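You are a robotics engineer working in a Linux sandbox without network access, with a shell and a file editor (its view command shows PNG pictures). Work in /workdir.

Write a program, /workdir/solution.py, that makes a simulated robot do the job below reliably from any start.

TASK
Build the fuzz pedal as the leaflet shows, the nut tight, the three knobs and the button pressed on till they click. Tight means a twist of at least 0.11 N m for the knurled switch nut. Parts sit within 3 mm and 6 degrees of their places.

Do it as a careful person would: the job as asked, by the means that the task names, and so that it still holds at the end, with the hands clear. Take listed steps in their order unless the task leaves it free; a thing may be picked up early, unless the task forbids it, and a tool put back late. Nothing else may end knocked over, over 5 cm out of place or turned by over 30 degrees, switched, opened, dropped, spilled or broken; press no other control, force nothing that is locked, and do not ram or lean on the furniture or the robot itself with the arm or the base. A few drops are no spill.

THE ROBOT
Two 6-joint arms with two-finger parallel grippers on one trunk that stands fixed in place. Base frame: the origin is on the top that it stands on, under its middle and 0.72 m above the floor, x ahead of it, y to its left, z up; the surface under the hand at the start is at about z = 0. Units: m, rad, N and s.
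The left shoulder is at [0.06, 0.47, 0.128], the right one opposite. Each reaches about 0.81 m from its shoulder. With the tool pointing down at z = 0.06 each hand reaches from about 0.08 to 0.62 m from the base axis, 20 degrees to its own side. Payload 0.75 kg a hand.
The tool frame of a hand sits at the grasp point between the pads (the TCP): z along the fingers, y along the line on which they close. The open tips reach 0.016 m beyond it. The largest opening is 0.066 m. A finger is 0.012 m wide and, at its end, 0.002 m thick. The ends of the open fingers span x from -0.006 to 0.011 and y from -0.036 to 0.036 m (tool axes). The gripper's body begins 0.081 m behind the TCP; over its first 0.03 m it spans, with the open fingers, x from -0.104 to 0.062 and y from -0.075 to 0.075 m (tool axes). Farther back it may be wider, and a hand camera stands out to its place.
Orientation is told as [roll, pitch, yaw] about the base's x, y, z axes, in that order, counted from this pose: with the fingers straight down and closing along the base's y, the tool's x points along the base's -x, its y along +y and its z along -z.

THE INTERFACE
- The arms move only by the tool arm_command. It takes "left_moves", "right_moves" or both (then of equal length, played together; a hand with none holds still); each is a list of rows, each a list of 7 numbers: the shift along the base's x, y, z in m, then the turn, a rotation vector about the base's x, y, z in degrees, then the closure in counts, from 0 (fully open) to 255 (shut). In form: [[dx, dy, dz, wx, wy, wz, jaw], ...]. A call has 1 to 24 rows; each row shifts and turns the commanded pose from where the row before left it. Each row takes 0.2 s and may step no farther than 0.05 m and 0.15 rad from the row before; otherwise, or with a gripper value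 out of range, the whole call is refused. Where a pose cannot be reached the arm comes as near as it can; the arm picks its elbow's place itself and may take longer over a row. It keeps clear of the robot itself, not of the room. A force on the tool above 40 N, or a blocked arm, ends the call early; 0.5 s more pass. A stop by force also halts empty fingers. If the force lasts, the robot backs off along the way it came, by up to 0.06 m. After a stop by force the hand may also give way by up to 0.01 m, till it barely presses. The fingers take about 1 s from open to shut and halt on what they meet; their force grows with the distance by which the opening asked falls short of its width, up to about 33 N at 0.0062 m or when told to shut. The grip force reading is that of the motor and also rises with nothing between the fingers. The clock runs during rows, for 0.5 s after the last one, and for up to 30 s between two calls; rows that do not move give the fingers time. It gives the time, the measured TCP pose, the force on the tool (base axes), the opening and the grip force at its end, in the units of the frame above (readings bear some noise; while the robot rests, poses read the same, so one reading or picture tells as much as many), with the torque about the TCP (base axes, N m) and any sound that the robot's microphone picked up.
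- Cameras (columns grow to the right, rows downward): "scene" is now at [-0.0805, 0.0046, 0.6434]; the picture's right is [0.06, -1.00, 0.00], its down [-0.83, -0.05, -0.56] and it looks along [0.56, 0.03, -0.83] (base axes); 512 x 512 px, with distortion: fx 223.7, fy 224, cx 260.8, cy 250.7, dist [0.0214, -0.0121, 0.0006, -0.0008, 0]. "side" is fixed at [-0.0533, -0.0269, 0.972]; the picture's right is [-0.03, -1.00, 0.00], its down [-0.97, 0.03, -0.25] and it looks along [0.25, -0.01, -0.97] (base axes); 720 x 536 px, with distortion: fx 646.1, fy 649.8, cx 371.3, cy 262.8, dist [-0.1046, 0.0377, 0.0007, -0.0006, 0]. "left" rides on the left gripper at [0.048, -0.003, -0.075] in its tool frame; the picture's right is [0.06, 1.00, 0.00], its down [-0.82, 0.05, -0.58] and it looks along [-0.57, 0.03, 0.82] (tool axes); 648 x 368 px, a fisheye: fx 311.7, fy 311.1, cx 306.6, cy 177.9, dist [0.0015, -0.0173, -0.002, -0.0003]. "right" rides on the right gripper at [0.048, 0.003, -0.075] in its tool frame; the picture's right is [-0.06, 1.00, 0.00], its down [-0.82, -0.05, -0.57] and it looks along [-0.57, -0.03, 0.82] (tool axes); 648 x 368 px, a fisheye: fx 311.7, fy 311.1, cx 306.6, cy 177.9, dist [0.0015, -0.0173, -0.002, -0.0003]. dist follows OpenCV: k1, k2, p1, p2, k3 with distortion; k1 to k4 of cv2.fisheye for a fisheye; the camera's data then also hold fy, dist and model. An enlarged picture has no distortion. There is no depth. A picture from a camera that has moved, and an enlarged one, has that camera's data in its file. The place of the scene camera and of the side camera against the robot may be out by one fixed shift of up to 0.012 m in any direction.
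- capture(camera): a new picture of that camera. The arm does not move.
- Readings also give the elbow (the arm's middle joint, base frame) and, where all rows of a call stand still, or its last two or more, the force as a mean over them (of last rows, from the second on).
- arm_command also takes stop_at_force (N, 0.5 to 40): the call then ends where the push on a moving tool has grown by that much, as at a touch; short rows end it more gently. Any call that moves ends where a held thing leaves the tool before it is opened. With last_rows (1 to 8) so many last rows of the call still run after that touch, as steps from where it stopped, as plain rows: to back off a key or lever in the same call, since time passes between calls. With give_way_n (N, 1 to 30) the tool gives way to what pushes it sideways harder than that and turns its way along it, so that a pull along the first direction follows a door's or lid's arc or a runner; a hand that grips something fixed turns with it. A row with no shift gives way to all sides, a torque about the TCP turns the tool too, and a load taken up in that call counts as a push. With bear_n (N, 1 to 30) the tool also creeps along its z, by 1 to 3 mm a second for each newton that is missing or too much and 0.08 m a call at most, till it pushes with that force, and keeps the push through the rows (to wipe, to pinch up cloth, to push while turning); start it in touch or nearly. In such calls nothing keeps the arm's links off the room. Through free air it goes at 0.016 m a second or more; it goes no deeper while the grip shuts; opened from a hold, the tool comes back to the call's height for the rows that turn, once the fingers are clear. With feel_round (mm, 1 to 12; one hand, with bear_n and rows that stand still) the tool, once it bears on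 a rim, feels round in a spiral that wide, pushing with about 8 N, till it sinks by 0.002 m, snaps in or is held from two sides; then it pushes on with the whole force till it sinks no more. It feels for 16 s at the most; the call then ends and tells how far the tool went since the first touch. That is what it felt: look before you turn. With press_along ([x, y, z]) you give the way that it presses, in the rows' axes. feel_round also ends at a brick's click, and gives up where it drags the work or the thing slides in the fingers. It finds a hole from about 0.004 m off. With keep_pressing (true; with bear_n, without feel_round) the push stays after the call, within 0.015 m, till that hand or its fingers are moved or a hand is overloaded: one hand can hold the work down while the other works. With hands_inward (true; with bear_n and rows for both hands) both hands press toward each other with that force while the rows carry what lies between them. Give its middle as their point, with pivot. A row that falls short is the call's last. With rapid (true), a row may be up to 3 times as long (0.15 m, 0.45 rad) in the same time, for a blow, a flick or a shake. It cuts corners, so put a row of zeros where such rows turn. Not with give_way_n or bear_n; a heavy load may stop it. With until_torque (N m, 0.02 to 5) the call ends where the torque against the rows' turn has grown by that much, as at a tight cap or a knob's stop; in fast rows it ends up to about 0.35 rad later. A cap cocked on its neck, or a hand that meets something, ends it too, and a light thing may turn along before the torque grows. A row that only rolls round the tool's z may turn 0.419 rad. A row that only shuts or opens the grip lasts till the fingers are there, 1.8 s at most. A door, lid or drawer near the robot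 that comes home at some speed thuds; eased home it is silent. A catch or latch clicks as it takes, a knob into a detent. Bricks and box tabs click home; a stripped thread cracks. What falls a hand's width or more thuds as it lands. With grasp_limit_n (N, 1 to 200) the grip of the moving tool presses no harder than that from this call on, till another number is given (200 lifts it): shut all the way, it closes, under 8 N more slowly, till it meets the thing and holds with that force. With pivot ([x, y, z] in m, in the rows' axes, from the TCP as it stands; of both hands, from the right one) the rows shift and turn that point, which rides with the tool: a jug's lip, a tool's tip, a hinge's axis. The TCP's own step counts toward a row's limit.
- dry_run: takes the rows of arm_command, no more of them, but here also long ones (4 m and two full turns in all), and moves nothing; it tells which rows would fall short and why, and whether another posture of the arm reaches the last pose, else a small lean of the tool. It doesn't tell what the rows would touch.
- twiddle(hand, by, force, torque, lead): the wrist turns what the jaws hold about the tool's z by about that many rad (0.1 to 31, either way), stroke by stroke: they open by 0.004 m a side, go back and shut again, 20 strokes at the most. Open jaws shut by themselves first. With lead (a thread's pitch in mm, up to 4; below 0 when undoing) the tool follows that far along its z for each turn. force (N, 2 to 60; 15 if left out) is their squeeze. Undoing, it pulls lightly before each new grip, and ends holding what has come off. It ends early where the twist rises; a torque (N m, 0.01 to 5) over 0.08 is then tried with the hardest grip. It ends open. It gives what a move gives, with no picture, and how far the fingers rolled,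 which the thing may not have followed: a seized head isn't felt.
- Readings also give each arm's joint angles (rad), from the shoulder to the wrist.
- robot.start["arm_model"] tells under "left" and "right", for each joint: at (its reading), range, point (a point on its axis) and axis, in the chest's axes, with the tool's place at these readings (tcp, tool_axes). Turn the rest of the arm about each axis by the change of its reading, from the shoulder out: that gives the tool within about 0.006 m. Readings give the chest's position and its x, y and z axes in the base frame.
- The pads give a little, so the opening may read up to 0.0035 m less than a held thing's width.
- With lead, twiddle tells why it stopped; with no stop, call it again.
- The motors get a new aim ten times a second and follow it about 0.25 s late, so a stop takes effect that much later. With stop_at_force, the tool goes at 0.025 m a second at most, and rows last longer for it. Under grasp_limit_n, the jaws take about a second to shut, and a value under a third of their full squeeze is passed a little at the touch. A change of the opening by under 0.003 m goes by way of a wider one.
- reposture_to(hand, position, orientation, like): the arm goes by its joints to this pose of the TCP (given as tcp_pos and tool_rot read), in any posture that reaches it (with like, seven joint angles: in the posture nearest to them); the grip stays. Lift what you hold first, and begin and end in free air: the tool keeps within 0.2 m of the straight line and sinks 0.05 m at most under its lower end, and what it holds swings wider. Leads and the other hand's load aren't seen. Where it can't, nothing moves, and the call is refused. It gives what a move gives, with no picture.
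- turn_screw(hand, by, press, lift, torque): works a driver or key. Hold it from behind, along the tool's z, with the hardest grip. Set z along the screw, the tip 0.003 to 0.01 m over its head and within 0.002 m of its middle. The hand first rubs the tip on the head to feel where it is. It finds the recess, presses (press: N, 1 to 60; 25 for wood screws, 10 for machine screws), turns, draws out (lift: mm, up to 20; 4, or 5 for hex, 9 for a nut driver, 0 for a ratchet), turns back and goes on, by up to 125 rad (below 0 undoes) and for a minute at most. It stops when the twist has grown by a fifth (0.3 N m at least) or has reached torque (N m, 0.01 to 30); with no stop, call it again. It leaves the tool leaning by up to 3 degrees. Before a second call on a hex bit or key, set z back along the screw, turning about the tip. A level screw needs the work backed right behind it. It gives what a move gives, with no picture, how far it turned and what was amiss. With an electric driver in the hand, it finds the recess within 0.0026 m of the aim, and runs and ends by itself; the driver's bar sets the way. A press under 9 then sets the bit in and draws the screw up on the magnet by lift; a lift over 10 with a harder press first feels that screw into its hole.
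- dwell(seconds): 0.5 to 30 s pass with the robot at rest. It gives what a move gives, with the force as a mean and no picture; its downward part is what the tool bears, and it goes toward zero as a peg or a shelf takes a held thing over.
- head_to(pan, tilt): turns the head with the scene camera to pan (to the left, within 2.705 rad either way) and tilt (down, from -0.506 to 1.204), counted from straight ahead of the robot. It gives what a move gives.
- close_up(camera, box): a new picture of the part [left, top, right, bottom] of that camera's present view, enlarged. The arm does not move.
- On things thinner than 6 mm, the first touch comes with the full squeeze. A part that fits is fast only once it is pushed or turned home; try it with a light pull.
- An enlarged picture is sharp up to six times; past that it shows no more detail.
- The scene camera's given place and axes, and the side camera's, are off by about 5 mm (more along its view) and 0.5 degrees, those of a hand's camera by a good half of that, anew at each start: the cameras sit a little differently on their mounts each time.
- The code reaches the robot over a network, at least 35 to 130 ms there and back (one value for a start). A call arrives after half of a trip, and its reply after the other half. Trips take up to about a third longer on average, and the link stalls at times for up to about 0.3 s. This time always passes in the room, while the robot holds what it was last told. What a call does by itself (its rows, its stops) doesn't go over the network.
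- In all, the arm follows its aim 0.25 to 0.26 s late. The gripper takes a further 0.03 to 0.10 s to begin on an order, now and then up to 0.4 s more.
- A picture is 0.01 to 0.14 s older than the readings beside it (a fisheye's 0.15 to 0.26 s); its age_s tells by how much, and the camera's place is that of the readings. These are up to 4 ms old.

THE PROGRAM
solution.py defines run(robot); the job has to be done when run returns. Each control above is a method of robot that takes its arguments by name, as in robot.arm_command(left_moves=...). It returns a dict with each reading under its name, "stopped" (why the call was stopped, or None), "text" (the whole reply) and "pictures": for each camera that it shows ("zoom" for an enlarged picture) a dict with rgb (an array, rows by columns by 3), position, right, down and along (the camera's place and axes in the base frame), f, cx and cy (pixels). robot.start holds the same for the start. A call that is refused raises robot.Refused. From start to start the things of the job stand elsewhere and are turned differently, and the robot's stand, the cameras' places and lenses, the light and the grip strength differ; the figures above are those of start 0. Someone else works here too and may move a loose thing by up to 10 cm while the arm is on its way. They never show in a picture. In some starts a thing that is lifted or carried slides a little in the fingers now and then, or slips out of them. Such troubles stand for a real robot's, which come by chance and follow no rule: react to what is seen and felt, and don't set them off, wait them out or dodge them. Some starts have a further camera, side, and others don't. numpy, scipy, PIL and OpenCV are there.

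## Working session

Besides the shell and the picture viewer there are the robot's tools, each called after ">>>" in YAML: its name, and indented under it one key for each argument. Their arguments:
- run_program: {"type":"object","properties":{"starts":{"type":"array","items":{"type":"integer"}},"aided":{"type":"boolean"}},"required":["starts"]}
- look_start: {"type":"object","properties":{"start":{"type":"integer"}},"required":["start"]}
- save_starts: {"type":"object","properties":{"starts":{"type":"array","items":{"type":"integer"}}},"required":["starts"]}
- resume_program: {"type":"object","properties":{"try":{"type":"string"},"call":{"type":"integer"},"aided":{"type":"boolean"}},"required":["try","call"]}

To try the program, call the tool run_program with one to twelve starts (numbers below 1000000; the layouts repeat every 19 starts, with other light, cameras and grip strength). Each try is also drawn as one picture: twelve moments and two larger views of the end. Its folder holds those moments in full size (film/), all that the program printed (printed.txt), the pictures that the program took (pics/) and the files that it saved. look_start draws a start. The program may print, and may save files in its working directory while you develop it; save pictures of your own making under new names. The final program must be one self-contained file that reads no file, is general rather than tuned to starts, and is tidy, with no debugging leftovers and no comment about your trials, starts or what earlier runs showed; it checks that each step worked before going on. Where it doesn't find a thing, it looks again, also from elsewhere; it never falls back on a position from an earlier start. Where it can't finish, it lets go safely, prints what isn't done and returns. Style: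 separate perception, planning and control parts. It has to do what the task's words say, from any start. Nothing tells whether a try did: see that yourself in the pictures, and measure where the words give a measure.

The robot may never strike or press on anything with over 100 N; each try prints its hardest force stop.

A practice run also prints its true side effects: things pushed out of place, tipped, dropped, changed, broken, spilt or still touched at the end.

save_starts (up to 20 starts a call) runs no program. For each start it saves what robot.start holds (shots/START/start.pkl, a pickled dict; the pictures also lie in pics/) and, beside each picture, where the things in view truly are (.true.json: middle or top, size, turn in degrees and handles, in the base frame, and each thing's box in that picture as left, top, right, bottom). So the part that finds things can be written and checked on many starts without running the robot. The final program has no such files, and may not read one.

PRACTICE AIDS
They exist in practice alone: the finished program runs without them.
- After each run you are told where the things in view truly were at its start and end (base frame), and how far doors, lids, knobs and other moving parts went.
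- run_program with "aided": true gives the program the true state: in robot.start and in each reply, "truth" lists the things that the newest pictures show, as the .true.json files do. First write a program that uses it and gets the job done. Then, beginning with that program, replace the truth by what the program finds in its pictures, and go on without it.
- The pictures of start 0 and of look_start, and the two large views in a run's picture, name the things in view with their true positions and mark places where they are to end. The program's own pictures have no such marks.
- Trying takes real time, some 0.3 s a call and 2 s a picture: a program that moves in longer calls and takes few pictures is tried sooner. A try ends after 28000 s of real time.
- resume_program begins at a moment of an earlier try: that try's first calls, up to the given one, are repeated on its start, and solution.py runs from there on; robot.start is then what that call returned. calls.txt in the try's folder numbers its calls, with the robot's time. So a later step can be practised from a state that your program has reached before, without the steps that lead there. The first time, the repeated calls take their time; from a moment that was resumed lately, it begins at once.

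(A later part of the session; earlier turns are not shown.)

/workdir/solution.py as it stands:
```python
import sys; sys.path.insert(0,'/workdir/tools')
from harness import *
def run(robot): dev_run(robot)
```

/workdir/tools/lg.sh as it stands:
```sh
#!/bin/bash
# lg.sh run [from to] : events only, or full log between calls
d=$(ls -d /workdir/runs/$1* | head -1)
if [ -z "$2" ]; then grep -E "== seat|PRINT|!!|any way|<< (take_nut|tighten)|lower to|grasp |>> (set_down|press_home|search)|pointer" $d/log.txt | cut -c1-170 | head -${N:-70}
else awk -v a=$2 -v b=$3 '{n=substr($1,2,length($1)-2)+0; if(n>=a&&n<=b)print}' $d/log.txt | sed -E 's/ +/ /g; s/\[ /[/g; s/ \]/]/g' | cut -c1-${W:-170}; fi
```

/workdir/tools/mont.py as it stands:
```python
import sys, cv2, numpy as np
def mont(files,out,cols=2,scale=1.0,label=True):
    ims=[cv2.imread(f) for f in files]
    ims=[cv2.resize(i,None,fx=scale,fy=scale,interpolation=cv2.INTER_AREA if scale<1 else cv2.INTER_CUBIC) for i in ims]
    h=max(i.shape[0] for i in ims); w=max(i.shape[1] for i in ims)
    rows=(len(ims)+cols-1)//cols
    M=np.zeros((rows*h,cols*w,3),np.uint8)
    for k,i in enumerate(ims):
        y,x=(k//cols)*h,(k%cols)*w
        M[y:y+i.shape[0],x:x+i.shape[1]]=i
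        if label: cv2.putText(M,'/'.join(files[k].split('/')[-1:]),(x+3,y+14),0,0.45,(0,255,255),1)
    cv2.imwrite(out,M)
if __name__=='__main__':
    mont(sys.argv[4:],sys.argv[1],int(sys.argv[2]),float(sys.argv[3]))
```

>>> run_program:
  starts: [4,1,6,3]
  aided: true

```text
start 4: the program ran to its end; ended at 384 s after 267 calls; force stops 0; side effects: none; picture: runs/030_start4/film.png
truly, at the start (base frame, m): pedal base middle [0.218, 0.029, 0.029], turned -70.0 degrees; block battery middle [0.22, 0.138, 0.014], turned 16.0 degrees; circuit board middle [0.379, 0.333, 0.025], turned -140.0 degrees; pedal shell middle [0.422, 0.018, 0.014], turned -148.0 degrees; nylon washer middle [0.26, -0.12, 0.017], turned -90.0 degrees; knurled switch nut middle [0.229, -0.182, 0.012], turned 142.0 degrees; footswitch button middle [0.232, -0.308, 0.006], turned -144.0 degrees; blue pedal knob middle [0.207, -0.058, 0.008], turned -53.0 degrees; red pedal knob middle [0.48, -0.282, 0.008], turned -13.0 degrees; cream pedal knob middle [0.418, -0.236, 0.008], turned 72.0 degrees; boom microphone middle [0.48, -0.17, 0.287], turned 90.0 degrees; knob board middle [0.29, -0.175, 0.008], turned -90.0 degrees; case board middle [0.323, 0.234, 0.008], turned -92.0 degrees; pedal leaflet middle [0.604, -0.02, 0.133], turned -90.0 degrees; pickup leaflet middle [0.604, 0.405, 0.133], turned -90.0 degrees
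truly, at the end (base frame, m): pedal base middle [0.212, 0.012, 0.029], turned -123.0 degrees; block battery middle [0.204, 0.017, 0.014], turned -123.0 degrees; circuit board middle [0.237, -0.005, 0.028], turned -123.0 degrees; pedal shell middle [0.212, 0.011, 0.019], turned -123.0 degrees; nylon washer middle [0.18, 0.033, 0.044], turned -82.0 degrees; knurled switch nut middle [0.229, -0.182, 0.012], turned 142.0 degrees; footswitch button middle [0.232, -0.308, 0.006], turned -144.0 degrees; blue pedal knob middle [0.207, -0.058, 0.008], turned -53.0 degrees; red pedal knob middle [0.48, -0.282, 0.008], turned -13.0 degrees; cream pedal knob middle [0.418, -0.236, 0.008], turned 72.0 degrees; knob board middle [0.29, -0.175, 0.008], turned -90.0 degrees; case board middle [0.323, 0.234, 0.008], turned -92.0 degrees; pickup leaflet middle [0.604, 0.405, 0.133], turned -90.0 degrees; boom microphone middle [0.48, -0.17, 0.287], turned 90.0 degrees; pedal leaflet middle [0.604, -0.02, 0.133], turned -90.0 degrees
[191] the washer is not to be seen on the pedal
[210] the washer is not where it was seen
[229] the washer is not where it was seen
[248] the washer is not where it was seen
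[267] the washer is not where it was seen
dev abort
calls 267 t 384 real 509

start 1: the program ran to its end; ended at 269 s after 185 calls; force stops 0; side effects: fz shell is still touched; picture: runs/030_start1/film.png
truly, at the start (base frame, m): pedal base middle [0.199, 0.118, 0.029], turned 95.0 degrees; block battery middle [0.315, 0.347, 0.017], turned 115.0 degrees; circuit board middle [0.316, 0.164, 0.023], turned 64.0 degrees; pedal shell middle [0.42, 0.205, 0.018], turned 162.0 degrees; nylon washer middle [0.26, -0.07, 0.017], turned -90.0 degrees; knurled switch nut middle [0.256, -0.178, 0.012], turned -106.0 degrees; footswitch button middle [0.161, 0.029, 0.006], turned -105.0 degrees; blue pedal knob middle [0.301, -0.133, 0.016], turned 93.0 degrees; red pedal knob middle [0.42, 0.026, 0.008], turned -52.0 degrees; cream pedal knob middle [0.366, -0.217, 0.008], turned -128.0 degrees; boom microphone middle [0.48, -0.12, 0.287], turned 90.0 degrees; knob board middle [0.29, -0.125, 0.008], turned -90.0 degrees; pedal leaflet middle [0.604, 0.03, 0.133], turned -90.0 degrees; case board middle [0.302, 0.277, 0.008], turned -96.0 degrees; pickup leaflet middle [0.604, 0.455, 0.133], turned -90.0 degrees
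truly, at the end (base frame, m): pedal base middle [0.246, 0.012, 0.029], turned 88.0 degrees; block battery middle [0.255, 0.011, 0.014], turned 88.0 degrees; circuit board middle [0.217, 0.013, 0.028], turned 88.0 degrees; pedal shell middle [0.248, 0.086, 0.085], turned 88.0 degrees; nylon washer middle [0.26, -0.07, 0.017], turned -90.0 degrees; knurled switch nut middle [0.256, -0.178, 0.012], turned -106.0 degrees; footswitch button middle [0.161, 0.029, 0.006], turned -105.0 degrees; blue pedal knob middle [0.301, -0.133, 0.016], turned 93.0 degrees; red pedal knob middle [0.42, 0.026, 0.008], turned -52.0 degrees; cream pedal knob middle [0.366, -0.217, 0.008], turned -128.0 degrees; case board middle [0.302, 0.277, 0.008], turned -96.0 degrees; knob board middle [0.29, -0.125, 0.008], turned -90.0 degrees; pedal leaflet middle [0.604, 0.03, 0.133], turned -90.0 degrees; boom microphone middle [0.48, -0.12, 0.287], turned 90.0 degrees
[82] the circuit board is not where it was seen
[137] the pedal is not where it was seen
[153] the pedal is not where it was seen
[169] the pedal is not where it was seen
[185] the pedal is not where it was seen
dev abort
calls 185 t 269 real 383

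start 6: the program ran to its end; ended at 1015 s after 720 calls; force stops 0; side effects: none; picture: runs/030_start6/film.png
truly, at the start (base frame, m): pedal base middle [0.326, 0.065, 0.029], turned 138.0 degrees; block battery middle [0.131, 0.06, 0.009], turned 62.0 degrees; circuit board middle [0.304, 0.207, 0.025], turned -75.0 degrees; pedal shell middle [0.291, 0.361, 0.022], turned -26.0 degrees; nylon washer middle [0.26, -0.07, 0.017], turned -90.0 degrees; knurled switch nut middle [0.466, 0.084, 0.004], turned 133.0 degrees; footswitch button middle [0.433, -0.031, 0.006], turned -133.0 degrees; blue pedal knob middle [0.369, -0.029, 0.008], turned -40.0 degrees; red pedal knob middle [0.215, -0.264, 0.008], turned -27.0 degrees; cream pedal knob middle [0.397, -0.098, 0.008], turned 55.0 degrees; boom microphone middle [0.48, -0.12, 0.287], turned 90.0 degrees; knob board middle [0.29, -0.125, 0.008], turned -90.0 degrees; case board middle [0.353, 0.292, 0.008], turned -87.0 degrees; pedal leaflet middle [0.604, 0.03, 0.133], turned -90.0 degrees
truly, at the end (base frame, m): pedal base middle [0.264, 0.059, 0.029], turned 21.0 degrees; block battery middle [0.267, 0.049, 0.014], turned 20.0 degrees; circuit board middle [0.253, 0.087, 0.028], turned 20.0 degrees; pedal shell middle [0.264, 0.059, 0.019], turned 21.0 degrees; nylon washer middle [0.278, 0.022, 0.035], turned -81.0 degrees; knurled switch nut middle [0.278, 0.023, 0.04], turned -58.0 degrees; footswitch button middle [0.278, 0.023, 0.056], turned -112.0 degrees; blue pedal knob middle [0.258, 0.074, 0.043], turned 21.0 degrees; red pedal knob middle [0.235, 0.091, 0.043], turned 21.0 degrees; cream pedal knob middle [0.265, 0.102, 0.043], turned 21.0 degrees; case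 board middle [0.353, 0.292, 0.008], turned -87.0 degrees; pickup leaflet middle [0.604, 0.455, 0.133], turned -90.0 degrees; knob board middle [0.29, -0.125, 0.008], turned -90.0 degrees; boom microphone middle [0.48, -0.12, 0.287], turned 90.0 degrees
[51] the base is not where it was seen
[77] the base is slipping
[78] the base has left the fingers
[202] the circuit board has shifted in the fingers
[398] the pedal is not where it was seen
[447] the pedal is not where it was seen
[720] the pedal is built
calls 720 t 1015 real 1263

start 3: the program ran to its end; ended at 300 s after 139 calls; force stops 0; side effects: none; picture: runs/030_start3/film.png
truly, at the start (base frame, m): pedal base middle [0.137, -0.039, 0.029], turned -35.0 degrees; block battery middle [0.3, 0.326, 0.009], turned -52.0 degrees; circuit board middle [0.226, 0.093, 0.025], turned -131.0 degrees; pedal shell middle [0.38, 0.187, 0.022], turned 92.0 degrees; nylon washer middle [0.26, -0.17, 0.017], turned -90.0 degrees; knurled switch nut middle [0.302, 0.014, 0.004], turned 112.0 degrees; footswitch button middle [0.279, -0.1, 0.006], turned -159.0 degrees; blue pedal knob middle [0.358, -0.13, 0.008], turned 150.0 degrees; red pedal knob middle [0.441, -0.08, 0.008], turned 166.0 degrees; cream pedal knob middle [0.396, -0.102, 0.008], turned -12.0 degrees; boom microphone middle [0.48, -0.22, 0.287], turned 90.0 degrees; knob board middle [0.29, -0.225, 0.008], turned -90.0 degrees; case board middle [0.305, 0.18, 0.008], turned -90.0 degrees; pedal leaflet middle [0.604, -0.07, 0.133], turned -90.0 degrees; pickup leaflet middle [0.604, 0.355, 0.133], turned -90.0 degrees
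truly, at the end (base frame, m): pedal base middle [0.137, -0.039, 0.029], turned -35.0 degrees; block battery middle [0.3, 0.326, 0.009], turned -52.0 degrees; circuit board middle [0.226, 0.093, 0.025], turned -131.0 degrees; pedal shell middle [0.38, 0.187, 0.022], turned 92.0 degrees; nylon washer middle [0.26, -0.17, 0.017], turned -90.0 degrees; knurled switch nut middle [0.302, 0.014, 0.004], turned 112.0 degrees; footswitch button middle [0.279, -0.1, 0.006], turned -159.0 degrees; blue pedal knob middle [0.358, -0.13, 0.008], turned 150.0 degrees; red pedal knob middle [0.441, -0.08, 0.008], turned 166.0 degrees; cream pedal knob middle [0.396, -0.102, 0.008], turned -12.0 degrees; case board middle [0.305, 0.18, 0.008], turned -90.0 degrees; knob board middle [0.29, -0.225, 0.008], turned -90.0 degrees; boom microphone middle [0.48, -0.22, 0.287], turned 90.0 degrees; pickup leaflet middle [0.604, 0.355, 0.133], turned -90.0 degrees
[37] the base is nowhere to be seen
[71] the base is nowhere to be seen
[105] the base is nowhere to be seen
[139] the base is nowhere to be seen
dev abort
calls 139 t 300 real 396
```

```bash
cd /workdir; for d in runs/030*; do echo $d $(stat -c %y $d/ov/*map.jpg | head -1 | cut -c12-19) $(stat -c %y $d/log.txt | cut -c12-19) $(stat -c %y $d/film.png | cut -c12-19); done
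```

```text
runs/030_start1 22:00:54 22:06:45 00:00:00
runs/030_start3 22:00:55 22:06:57 00:00:00
runs/030_start4 22:00:43 22:08:41 00:00:00
runs/030_start6 22:00:46 22:21:15 00:00:00
```

```bash
cd /workdir; N=100 tools/lg.sh 030_start6 | grep -v "grasp\|lower to" | cut -c1-130; grep -n "heard" runs/030_start6/log.txt | sed -E 's/ p \[.*heard/ heard/' | cut -c1-100; python3 tools/mont.py v/a.png 3 0.6 runs/030_start3/ov/017map.jpg runs/030_start4/ov/19[01].jpg runs/030_start4/ov/188.jpg runs/030_start1/ov/13[56].jpg 2>&1 | tail -1; ls runs/030_start3/ov | head -3; W=150 tools/lg.sh 030_start4 170 191 | grep -v ">>"
```

```text
[31] >> set_down base
[51]    any way base 0.27 tilt 9 2.2s
[51] !! trouble Trouble('the base is not where it was seen')
[51] PRINT the base is not where it was seen
[77] !! trouble Trouble('the base is slipping')
[77] PRINT the base is slipping
[78] PRINT the base has left the fingers
[104] >> set_down base
[155] == seat battery clicked False [-0.3 -0.  -1.3  0.2 -0.   0.3] true [-0.7  0.   1.5  0.   0.   0. ] tilt 0 True
[158]    any way board 0.67 tilt 0 1.4s
[202] !! trouble Trouble('the circuit board has shifted in the fingers')
[202] PRINT the circuit board has shifted in the fingers
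[205] >> set_down board
[218]    any way board 0.74 tilt 1 2.4s
[251] == seat board clicked False [ 0.9 -0.8 -0.5 -0.1 -0.1 -1.3] true [ 1.1 -0.   1.   0.   0.  -2. ] tilt 0 True
[309] == seat shell clicked False [ 0.7 -0.3 -0.8 -0.3  0.1 -0.1] true [0.  0.  0.5 0.  0.  0. ] tilt 0 True
[348] == seat washer clicked False [-0.5 -0.2  0.5  2.6 -0.4 45. ] true [ -0.7  -0.    1.    0.    0.  -60. ] tilt 0 True
[379] == seat nut clicked False [  -0.2   -0.     5.2    0.5   -0.4 -120.1] true [-0.7 -0.   6.5  0.   0.  15. ] tilt 0 False
[391] << take_nut 5.54
[398] !! trouble Trouble('the pedal is not where it was seen')
[398] PRINT the pedal is not where it was seen
[430] << take_nut 5.07
[440] << take_nut 4.27
[447] !! trouble Trouble('the pedal is not where it was seen')
[447] PRINT the pedal is not where it was seen
[474] << take_nut 3.08
[487] << take_nut 2.46
[500] << take_nut 1.56
[514] << take_nut 0.73
[535] << tighten False
[535] == seat idle 0.06 bear 16 true [   0.3   -0.1    1.5    0.     0.  -125. ] tilt 0
[543] << take_nut 0.2
[563] << tighten False
[563] == seat idle 0.06 bear 16 true [ 0.3 -0.1  0.5  0.   0.  20. ] tilt 0
[571] << take_nut 0.4
[589] << tighten True
[589] == seat idle 0.06 bear 21 true [  0.2   0.4   0.5   0.    0.  -79. ] tilt 0
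[596]    pointer [-0.49  1.66]
[626] == seat red clicked True [ 1.1  0.9 -1.1 -0.1 -0.1 -0.3] true [0.8 1.2 1.  0.  0.  1. ] tilt 0 True
[628]    pointer [0.94 2.28]
[657] == seat cream clicked True [ 0.2  0.2  0.5  0.3 -1.   0.8] true [ 0.3 -0.2  1.   0.   0.   1. ] tilt 0 True
[659]    pointer [-0.71  1.59]
[687] == seat blue clicked True [-0.9 -1.1  0.2  0.5  0.2  0.4] true [-0.6 -0.8  1.   0.   0.   0. ] tilt 0 True
969:[620] t=886  r 10 [0. 0. 0.] {'bear_n': 12, 'press_along': [0, 0, -1]} heard: snap
1022:[651] t=928  r 3 [ -0.5  -1.6 -18.7]  heard: snap
1075:[682] t=968  r 3 [-0.2 -0.6 -8.6]  heard: snap
1129:[712] t=1006  r 10 [0. 0. 0.] {'bear_n': 12, 'press_along': [0, 0, -1]} heard: snap
015map.jpg
017map.jpg
019map.jpg
[170] t=245 r 10 [-87.4 154.4 17.3] p [175.1 38.9 87.4] F [-2.4, -15.1, -1.4] Tz -0.01 w 19.6 23.0 
[171] fit shell 0.84 184 chi 5 f523 innov [-0.1 0.7 0.6 0.1 -1.1 -0.] sd [2.5 2.3 1.6 0.5 0.5 1.1] 0.2s
[172] fit switch 0.63 28 chi 5 f1633 innov [1.1 0.5 1.1 0.1 -0.4 0.3] sd [0.9 0.6 0.7 0.3 0.2 1.1] 0.0s
[173] fit washer 0.83 106 chi 0 f1752 innov [0. -0. -0. -0. 0. -0.] sd [0.5 0.5 0.6 1.5 1.5 7.6] 0.1s
[174] t=248 r 5 [2.8 -2.2 -14.3] p [177.4 40. 78.1] F [0.1, 1.2, 4.8] Tz 0.0 w 19.6 23.0 
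[174] lower from [0.9 0.8 32.7 0. -0.1 -0.2]
[175] t=249 r 3 [-1.6 0.1 1.4] p [176.1 39.2 75.6] F [0.6, 5.1, 3.3] Tz 0.0 w 19.6 23.0 
[175] lower to [-0.6 0.3 30.2 0. 0.1 0.2]
[176] fit shell 0.84 173 chi 1 f523 innov [0.1 0.1 -0.2 0.3 -0.2 -0.2] sd [1.6 1.5 0.9 0.3 0.3 1.1] 0.2s
[177] fit switch 0.81 21 chi 9 f1654 innov [0.8 0.3 1.6 -0.1 0.2 0.4] sd [0.9 0.5 0.5 0.2 0.2 1.1] 0.1s
[178] fit washer 0.80 102 chi 0 f1752 innov [-0. -0. 0. -0. 0.1 0.] sd [0.5 0.5 0.6 1.5 1.5 7.7] 0.1s
[179] t=251 r 3 [-0.5 -1.9 -0.7] p [177. 38.6 75.1] F [1.0, 5.3, 1.3] Tz -0.05 w 19.6 23.2 
[179] lower from [0.4 0.2 29.2 -0.1 0. 0.2]
[180] t=252 r 3 [-0.5 1. -4.9] p [176.9 38.5 72.8] F [0.6, 3.2, 5.1] Tz 0.01 w 19.6 23.1 
[181] t=253 r 3 [0.9 -0.6 -5.7] p [176.6 38.2 69.1] F [1.3, 2.4, 5.6] Tz 0.01 w 19.6 22.9 
[182] t=255 r 3 [-0.7 0.3 -3.6] p [176.7 38.6 64.8] F [-0.1, 1.5, 5.1] Tz 0.06 w 19.6 22.8 
[183] t=256 r 3 [-0.1 0. -3.9] p [176.6 38.7 60.7] F [0.0, 2.3, 5.4] Tz 0.01 w 19.6 22.9 
[184] t=257 r 3 [0. 0.4 0.1] p [177.6 38.3 58.5] F [1.9, 5.5, 3.8] Tz -0.06 w 19.6 23.5 
[184] lower to [1. -0.6 12.8 -0.1 -0.2 -0.3]
[185] t=258 r 2 [1.9 0.7 2.] p [177.6 38.3 58.4] F [-0.9, -5.4, -0.2] Tz 0.01 w 19.6 22.7 
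[186] t=259 r 1 [0. 0. 0.] p [177.3 38.3 58.3] F [-0.6, -3.7, 0.8] Tz 0.01 w 26.4 0.0 
[187] t=261 r 7 [-3.7 -6.3 49.1] p [175.2 30.2 92.4] F [0.2, 1.7, -8.2] Tz 0.05 w 26.4 0.1 
[188] fit shell 0.86 204 chi 0 f524 innov [0.1 -0.2 0.1 0.2 -0.2 -0.1] sd [1.9 1.6 1.2 0.3 0.3 1.1] 0.2s
[189] fit switch 0.22 6 chi 6 f1675 innov [-0.1 -0.5 -0.3 0.8 0.1 -0.1] sd [0.9 0.5 0.6 0.2 0.2 1.1] 0.1s
[190] fit washer 0.22 30 chi 19 f1571 innov [-0.2 -1.6 13.2 -1.3 12.4 0.1] sd [1.4 1.6 4.2 4.3 4.3 8.8] 0.1s
[191] fit washer 0.44 56 chi 14 f1410 innov [-1.5 0. 9.5 15. 24.6 0.] sd [3.3 3.4 5.1 9. 9. 11.8] 0.2s
[191] == seat washer clicked False [-0.2 0.9 0. 0.1 -0.1 134.7] true [-0.2 0.7 10. 0. 0. 41.] tilt 34 False
[191] !! trouble Trouble('the washer is not to be seen on the pedal')
[191] PRINT the washer is not to be seen on the pedal
```

```bash
cd /workdir; python3 tools/mont.py v/a.png 3 0.6 runs/030_start3/ov/015map.jpg runs/030_start4/ov/191.jpg runs/030_start4/ov/21[0]w.jpg runs/030_start1/ov/13[56].jpg runs/030_start6/ov/397.jpg; W=150 tools/lg.sh 030_start1 130 137; W=150 tools/lg.sh 030_start6 390 398
```

```text
[130] t=185 l 6 [-3.1 0.7 -21.4] p [429.7 222.6 39.6] F [0.8, -1.6, 5.7] Tz -0.11 w 65.9 0.1 
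[130] push 2.2
[131] fit shell 0.90 200 chi 1 f533 innov [0.4 0.5 0.3 0. -0. -0.1] sd [1.5 1. 1.1 1.5 1.5 1.5] 0.1s
[132] t=186 l 3 [-0.6 0.6 -2.4] p [428.8 223. 37.1] F [2.3, -1.4, 4.8] Tz -0.1 w 65.9 0.1 
[133] t=188 l 1 [0. 0. 0.] p [428.4 223.1 36.5] F [1.7, -0.6, 4.9] Tz -0.09 w 57.0 32.8 
[134] t=190 l 7 [2.8 -0.6 54.4] p [428.2 223.3 74.] F [1.4, -0.2, -8.4] Tz 0.05 w 57.0 33.7 
[134] == step shell t=190
[134] >> deliver shell
[135] fit shell 0.89 197 chi 0 f526 innov [0.2 0.5 -0.2 0.1 0. 0.] sd [1.3 1.2 1.3 3.4 3.4 3.4] 0.1s
[135] >> insert shell
[136] t=194 l 15 [-161.7 -144.7 21.5] p [268.5 81. 108.5] F [-6.0, 10.5, -2.1] Tz 0.03 w 57.0 32.9 
[137] fit switch 0.66 40 chi 1 f1089 innov [-1.2 0.7 0.2 0.2 0.7 0.1] sd [2.3 2.4 1.2 0.4 0.4 1.1] 0.1s
[137] !! trouble Trouble('the pedal is not where it was seen')
[137] PRINT the pedal is not where it was seen
[137] >> recover
[390] t=589 l 3 [-0. 0.2 -2.5] p [271.1 15.4 62.8] F [0.3, -2.4, 5.8] Tz -0.02 w 30.3 0.0 
[390] push 6.6
[391] t=590 l 3 [0.9 -1.8 2.8] p [270.7 16.1 60.6] F [-7.8, 14.9, -0.8] Tz -0.05 w 30.3 0.1 
[391] << take_nut 5.54
[392] t=592 l 1 [0. 0. 0.] {'grasp_limit_n': 15} p [270.9 16.1 60.7] F [-6.0, 13.2, 0.2] Tz 0.03 w 20.0 12.9 
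[393] t=595 l 14 [-0.1 0. 0.] p [269.5 15.9 58.1] F [-1.4, 2.7, -0.7] Tz 0.07 w 19.5 14.6 
[394] t=596 l 1 [0. 0. 0.] {'grasp_limit_n': 200} p [270. 15.6 58.1] F [-3.1, 5.0, 0.3] Tz 0.04 w 30.0 0.0 
[394] >> take_nut
[395] t=599 l 14 [0.1 -0. -0.] p [272. 17.5 55.4] F [-1.7, 3.5, -2.2] Tz 0.02 w 30.0 0.2 
[396] fit shell 0.06 9 chi 53 f569 innov [-1.1 5.9 -5. 1.3 -0. -2.6] sd [1.7 1.5 0.9 0.2 0.3 1.1] 0.1s
[397] fit shell 0.68 67 chi 48 f503 innov [16.9 -2.4 -0.2 1.9 -1.2 -22.9] sd [6.2 6.1 0.9 0.2 0.3 6.] 0.4s
[398] fit switch 0.84 20 chi 3 f1784 innov [1.3 2. -0.6 -0.2 -0.2 0.2] sd [1.9 1.5 0.9 0.2 0.3 1.6] 0.0s
[398] !! trouble Trouble('the pedal is not where it was seen')
[398] PRINT the pedal is not where it was seen
[398] >> recover
```

View /workdir/v/a.png

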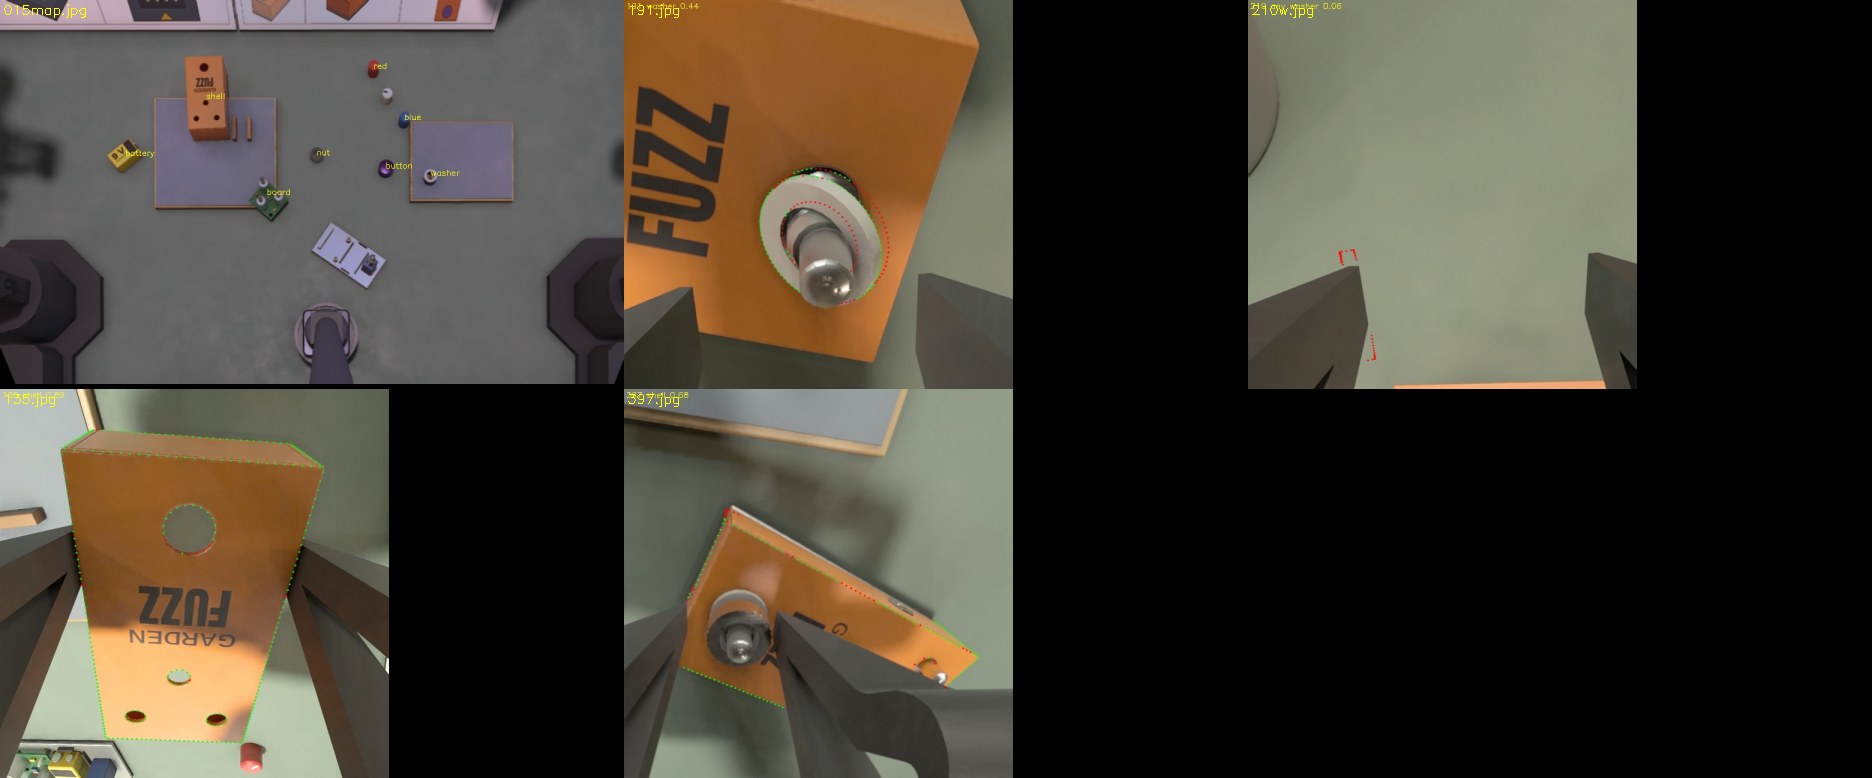

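```bash
cd /workdir; W=140 tools/lg.sh 030_start6 36 51 | grep -v ">>" | tail -16; echo; W=140 tools/lg.sh 030_start6 64 77| grep -v ">>" | tail -14; echo;  W=140 tools/lg.sh 030_start6 172 202| grep -v ">>\|fit base" | tail -34
```

```text
[43] fit base 0.72 283 chi 0 f573 innov [0.3 0.9 0.5 0.1 -0.4 -0.1] sd [2.5 2.4 2.4 5. 5. 5.] 0.4s
[43] fit base 0.29 118 chi 1282 f573 innov [0. 0.6 0.2 -2.4 -1.8 179.6] sd [2.5 2.4 2.4 5. 5. 5.] 0.5s
[43] << recognise True
[43] == step base t=62
[44] t=65 l 7 [-23.2 -32.1 39.] p [181.6 0.6 126.] F [-5.1, 16.4, -3.9] Tz 0.0 w 24.8 0.1 
[45] fit base 0.75 315 chi 4 f776 innov [0.7 1.4 -1.5 0.6 -0.1 -0.2] sd [2.4 1.8 1.4 0.3 0.4 0.4] 0.1s
[46] t=70 l 17 [90.3 439.7 83.8] p [270.7 437. 209.5] F [2.6, -0.7, -6.6] Tz 0.04 w 24.8 0.0 
[47] t=74 r 17 [-93.1 444. -77.3] p [184.6 0.6 117.5] F [-4.2, -15.6, -3.1] Tz -0.05 w 65.9 0.0 
[48] fit right 0.96 137 chi 1 f511 innov [-0.2 0.9 0.2 0. 0.2 -0.4] sd [3.5 3.5 3.5 0.4 0.4 0.3] 0.1s
[49] fit base 0.33 112 chi 10 f511 innov [-4.7 39.4 -0.8 5.7 2.1 -4.5] sd [15.4 15.8 11.5 2.8 2.3 2.9] 0.4s
[50] fit base 0.22 16 chi 46 f511 innov [78.2 -46.9 48.9 -10.9 -12. 4.1] sd [15.4 15.8 11.5 2.8 2.3 2.9] 0.3s
[50] fit base 0.21 57 chi 3945 f511 innov [-5.4 47.7 0.7 -0.4 -8.2 173.5] sd [15.4 15.8 11.5 2.8 2.3 2.9] 0.3s
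[51] any way base 0.27 tilt 9 2.2s
[51] << recognise False
[51] !! trouble Trouble('the base is not where it was seen')
[51] PRINT the base is not where it was seen

[68] push 2.2
[69] fit base 0.75 310 chi 1 f657 innov [0.3 -0.7 0.4 -0.3 -0. 0.2] sd [1.3 1.2 0.9 0.3 0.3 0.4] 0.1s
[70] t=112 r 5 [0.7 -0.2 -8.4] p [165.6 -56.6 86.5] F [0.4, 1.7, 5.6] Tz 0.03 w 32.2 0.1 
[70] push 3.3
[71] t=115 r 9 [-9.1 3.1 -51.5] p [158.5 -54.5 34.7] F [1.1, 1.6, 4.2] Tz 0.08 w 32.2 0.0 
[72] fit base 0.71 221 chi 3 f526 innov [2.7 -0.9 0.8 -0.3 -0.1 0.] sd [1.5 2. 1.2 1.5 1.5 1.5] 0.3s
[73] t=116 r 3 [-0.7 5.4 1.3] p [156.4 -53.2 32.8] F [-2.4, -9.8, 1.4] Tz 0.04 w 32.2 0.1 
[74] t=117 r 3 [2.4 -0.4 3.1] p [156.1 -52.7 33.] F [-1.2, -4.6, -1.5] Tz 0.01 w 32.2 0.1 
[75] t=119 r 3 [1.3 -0.3 -0.1] p [157.1 -52.6 33.1] F [-0.5, -0.6, -0.6] Tz 0.02 w 32.2 0.1 
[76] t=120 r 1 [0. 0. 0.] p [157.4 -52.5 33.2] F [-0.3, -0.8, -0.3] Tz -0.03 w 17.8 32.9 
[77] t=122 r 7 [-0.4 0.7 45.8] p [158.7 -51.6 71.4] F [2.1, 6.2, -0.6] Tz 0.05 w 6.9 33.4 
[77] == step base t=122
[77] !! trouble Trouble('the base is slipping')
[77] PRINT the base is slipping

[180] t=274 l 3 [-0. 0.1 -4.2] p [190.2 10.4 40.7] F [-2.0, 7.4, 6.1] Tz -0.02 w 46.5 33.6 
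[181] t=275 l 3 [2.4 -1.1 -1.2] p [190.2 9.6 39.9] F [-1.6, 2.1, 7.7] Tz 0.09 w 46.5 32.9 
[181] push 3.0
[182] t=276 l 3 [-0.1 2.5 -3.5] p [189.8 9.6 37.8] F [-0.6, -2.8, 9.8] Tz 0.01 w 46.5 33.3 
[182] push 5.9
[183] t=277 l 3 [0.4 0.2 -2.1] p [189.5 9.6 36.8] F [-2.2, -0.3, 8.8] Tz -0.02 w 46.5 32.7 
[183] push 4.4
[183] lower to [-1.1 2.1 3.2 0.1 0.1 -0.5]
[184] t=294 l 10 [0. 0. 0.] {'bear_n': 8, 'press_along': [0, 0, -1], 'feel_round': 3} p [189.1 9.6 34.9] F [3.6, -13.6, 12.5] Tz -0.05 w 46.
[184] push 10.7
[185] fit board 0.63 208 chi 199 f939 innov [0.1 -2.5 4.9 -17.1 -1.2 -0.2] sd [0.5 0.5 0.6 1.5 1.5 1.5] 0.4s
[186] fit board 0.63 210 chi 8 f731 innov [0.2 -2.6 5. -17.2 -1.2 -0.3] sd [3. 3. 3. 8. 8. 8.] 0.4s
[187] t=297 l 7 [7.3 0.1 12.] p [193. 15.1 40.1] F [-7.4, 12.8, 2.2] Tz 0.08 w 46.5 32.5 
[187] lower from [5.7 2.6 5.7 0.6 -1.1 -0.8]
[187] lower to [5.7 2.6 5.7 0.6 -1.1 -0.8]
[190] fit board 0.60 191 chi 51 f886 innov [-0. -1.5 2.2 -9.1 0.4 0.2] sd [0.5 0.5 0.6 1.5 1.5 1.5] 0.6s
[191] fit board 0.64 205 chi 2 f689 innov [-0. -1.5 2.2 -9.2 0.4 0.2] sd [3. 3. 3. 8. 8. 8.] 0.5s
[192] t=301 l 6 [5.9 -5.3 9.8] p [200.8 12.7 45.9] F [-9.2, 15.7, -0.8] Tz 0.17 w 46.5 32.6 
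[193] t=302 l 3 [-3.5 -2.8 5.6] p [199.4 12.2 46.2] F [-4.1, 7.5, -1.5] Tz -0.02 w 46.5 33.1 
[194] t=303 l 3 [-1.1 -2.1 1.3] p [199.8 8.9 48.9] F [-5.2, 10.0, -3.2] Tz 0.15 w 46.5 33.3 
[195] t=304 l 3 [-1.9 1.9 -0.2] p [198.7 8.5 49.] F [5.6, -9.7, -0.4] Tz -0.02 w 46.5 33.3 
[195] lower from [-1. -0.7 14.5 -0. 0.2 -0.1]
[196] t=305 l 3 [-0.1 1. -8.3] p [196.5 8.8 48.1] F [1.6, -2.0, 3.6] Tz -0.17 w 46.5 32.9 
[196] push 3.1
[196] lower to [-0.7 1.5 13.6 0.1 0.2 -0.3]
[197] t=308 l 10 [0. 0. 0.] {'bear_n': 8, 'press_along': [0, 0, -1], 'feel_round': 3} p [195.6 6.8 36.9] F [1.2, 0.4, 0.6] Tz 0.02 w 46.5 33
[198] fit board 0.21 62 chi 14 f849 innov [0.7 1.7 -0.9 -2.3 -2. -0.6] sd [0.5 0.6 0.5 1.5 1.5 1.5] 0.3s
[199] fit board 0.64 180 chi 6 f658 innov [0.5 -2.3 3.8 -16.5 -0.4 2.] sd [3. 3. 3. 8. 8. 8.] 0.5s
[200] t=311 l 7 [7.7 2.3 9.9] p [202.7 8.7 48.3] F [-8.5, 12.2, 1.0] Tz 0.04 w 46.6 33.1 
[200] lower from [-0.4 -0.2 14.3 0.1 -0.2 0.2]
[200] lower to [-0.4 -0.2 14.3 0.1 -0.2 0.2]
[202] fit board 0.60 109 chi 0 f796 innov [-0.1 -0. 0.1 0. 0.2 0.1] sd [0.5 0.6 0.5 1.5 1.5 1.5] 0.3s
[202] !! trouble Trouble('the circuit board has shifted in the fingers')
[202] PRINT the circuit board has shifted in the fingers
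```

```bash
cd /workdir && ls && wc -l src/*.py && cat build.sh tools/sol.sh tools/lg.sh && ls runs | tail -20
```

```text
__pycache__
build.sh
lib.py
pics
runs
shots
solution.py
src
start0
tools
v
    24 src/00_head.py
    94 src/10_geometry.py
   130 src/20_shape.py
   199 src/25_parts.py
   231 src/30_fit.py
   112 src/35_belief.py
   246 src/40_survey.py
   182 src/45_eyes.py
    87 src/50_kinematics.py
    84 src/55_room.py
   119 src/60_grasps.py
   209 src/70_arm.py
   471 src/80_steps.py
  2188 total
#!/bin/bash
cd /workdir; cat src/*.py > lib.py; python3 -c "import lib" && if [ "$1" = s ]; then cp lib.py solution.py; fi
#!/bin/bash
# sol.sh [run call]
cd /workdir; ./build.sh || exit 1
r=""; [ -n "$1" ] && r=", resume=('$(basename $(ls -d runs/$1* | head -1))', $2)"
printf "import sys; sys.path.insert(0,'/workdir/tools')\nfrom harness import *\ndef run(robot): dev_run(robot$r)\n" > solution.py
#!/bin/bash
# lg.sh run [from to] : events only, or full log between calls
d=$(ls -d /workdir/runs/$1* | head -1)
if [ -z "$2" ]; then grep -E "== seat|PRINT|!!|any way|<< (take_nut|tighten)|lower to|grasp |>> (set_down|press_home|search)|pointer" $d/log.txt | cut -c1-170 | head -${N:-70}
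else awk -v a=$2 -v b=$3 '{n=substr($1,2,length($1)-2)+0; if(n>=a&&n<=b)print}' $d/log.txt | sed -E 's/ +/ /g; s/\[ /[/g; s/ \]/]/g' | cut -c1-${W:-170}; fi
021_start15
021_start16
021_start17
021_start4
021_start5
021_start6
021_start9
022_start7
023_start7
024_start7
025_start7
026_start7
027_start7
028_start4
028_start7
029_start7
030_start1
030_start3
030_start4
030_start6
```

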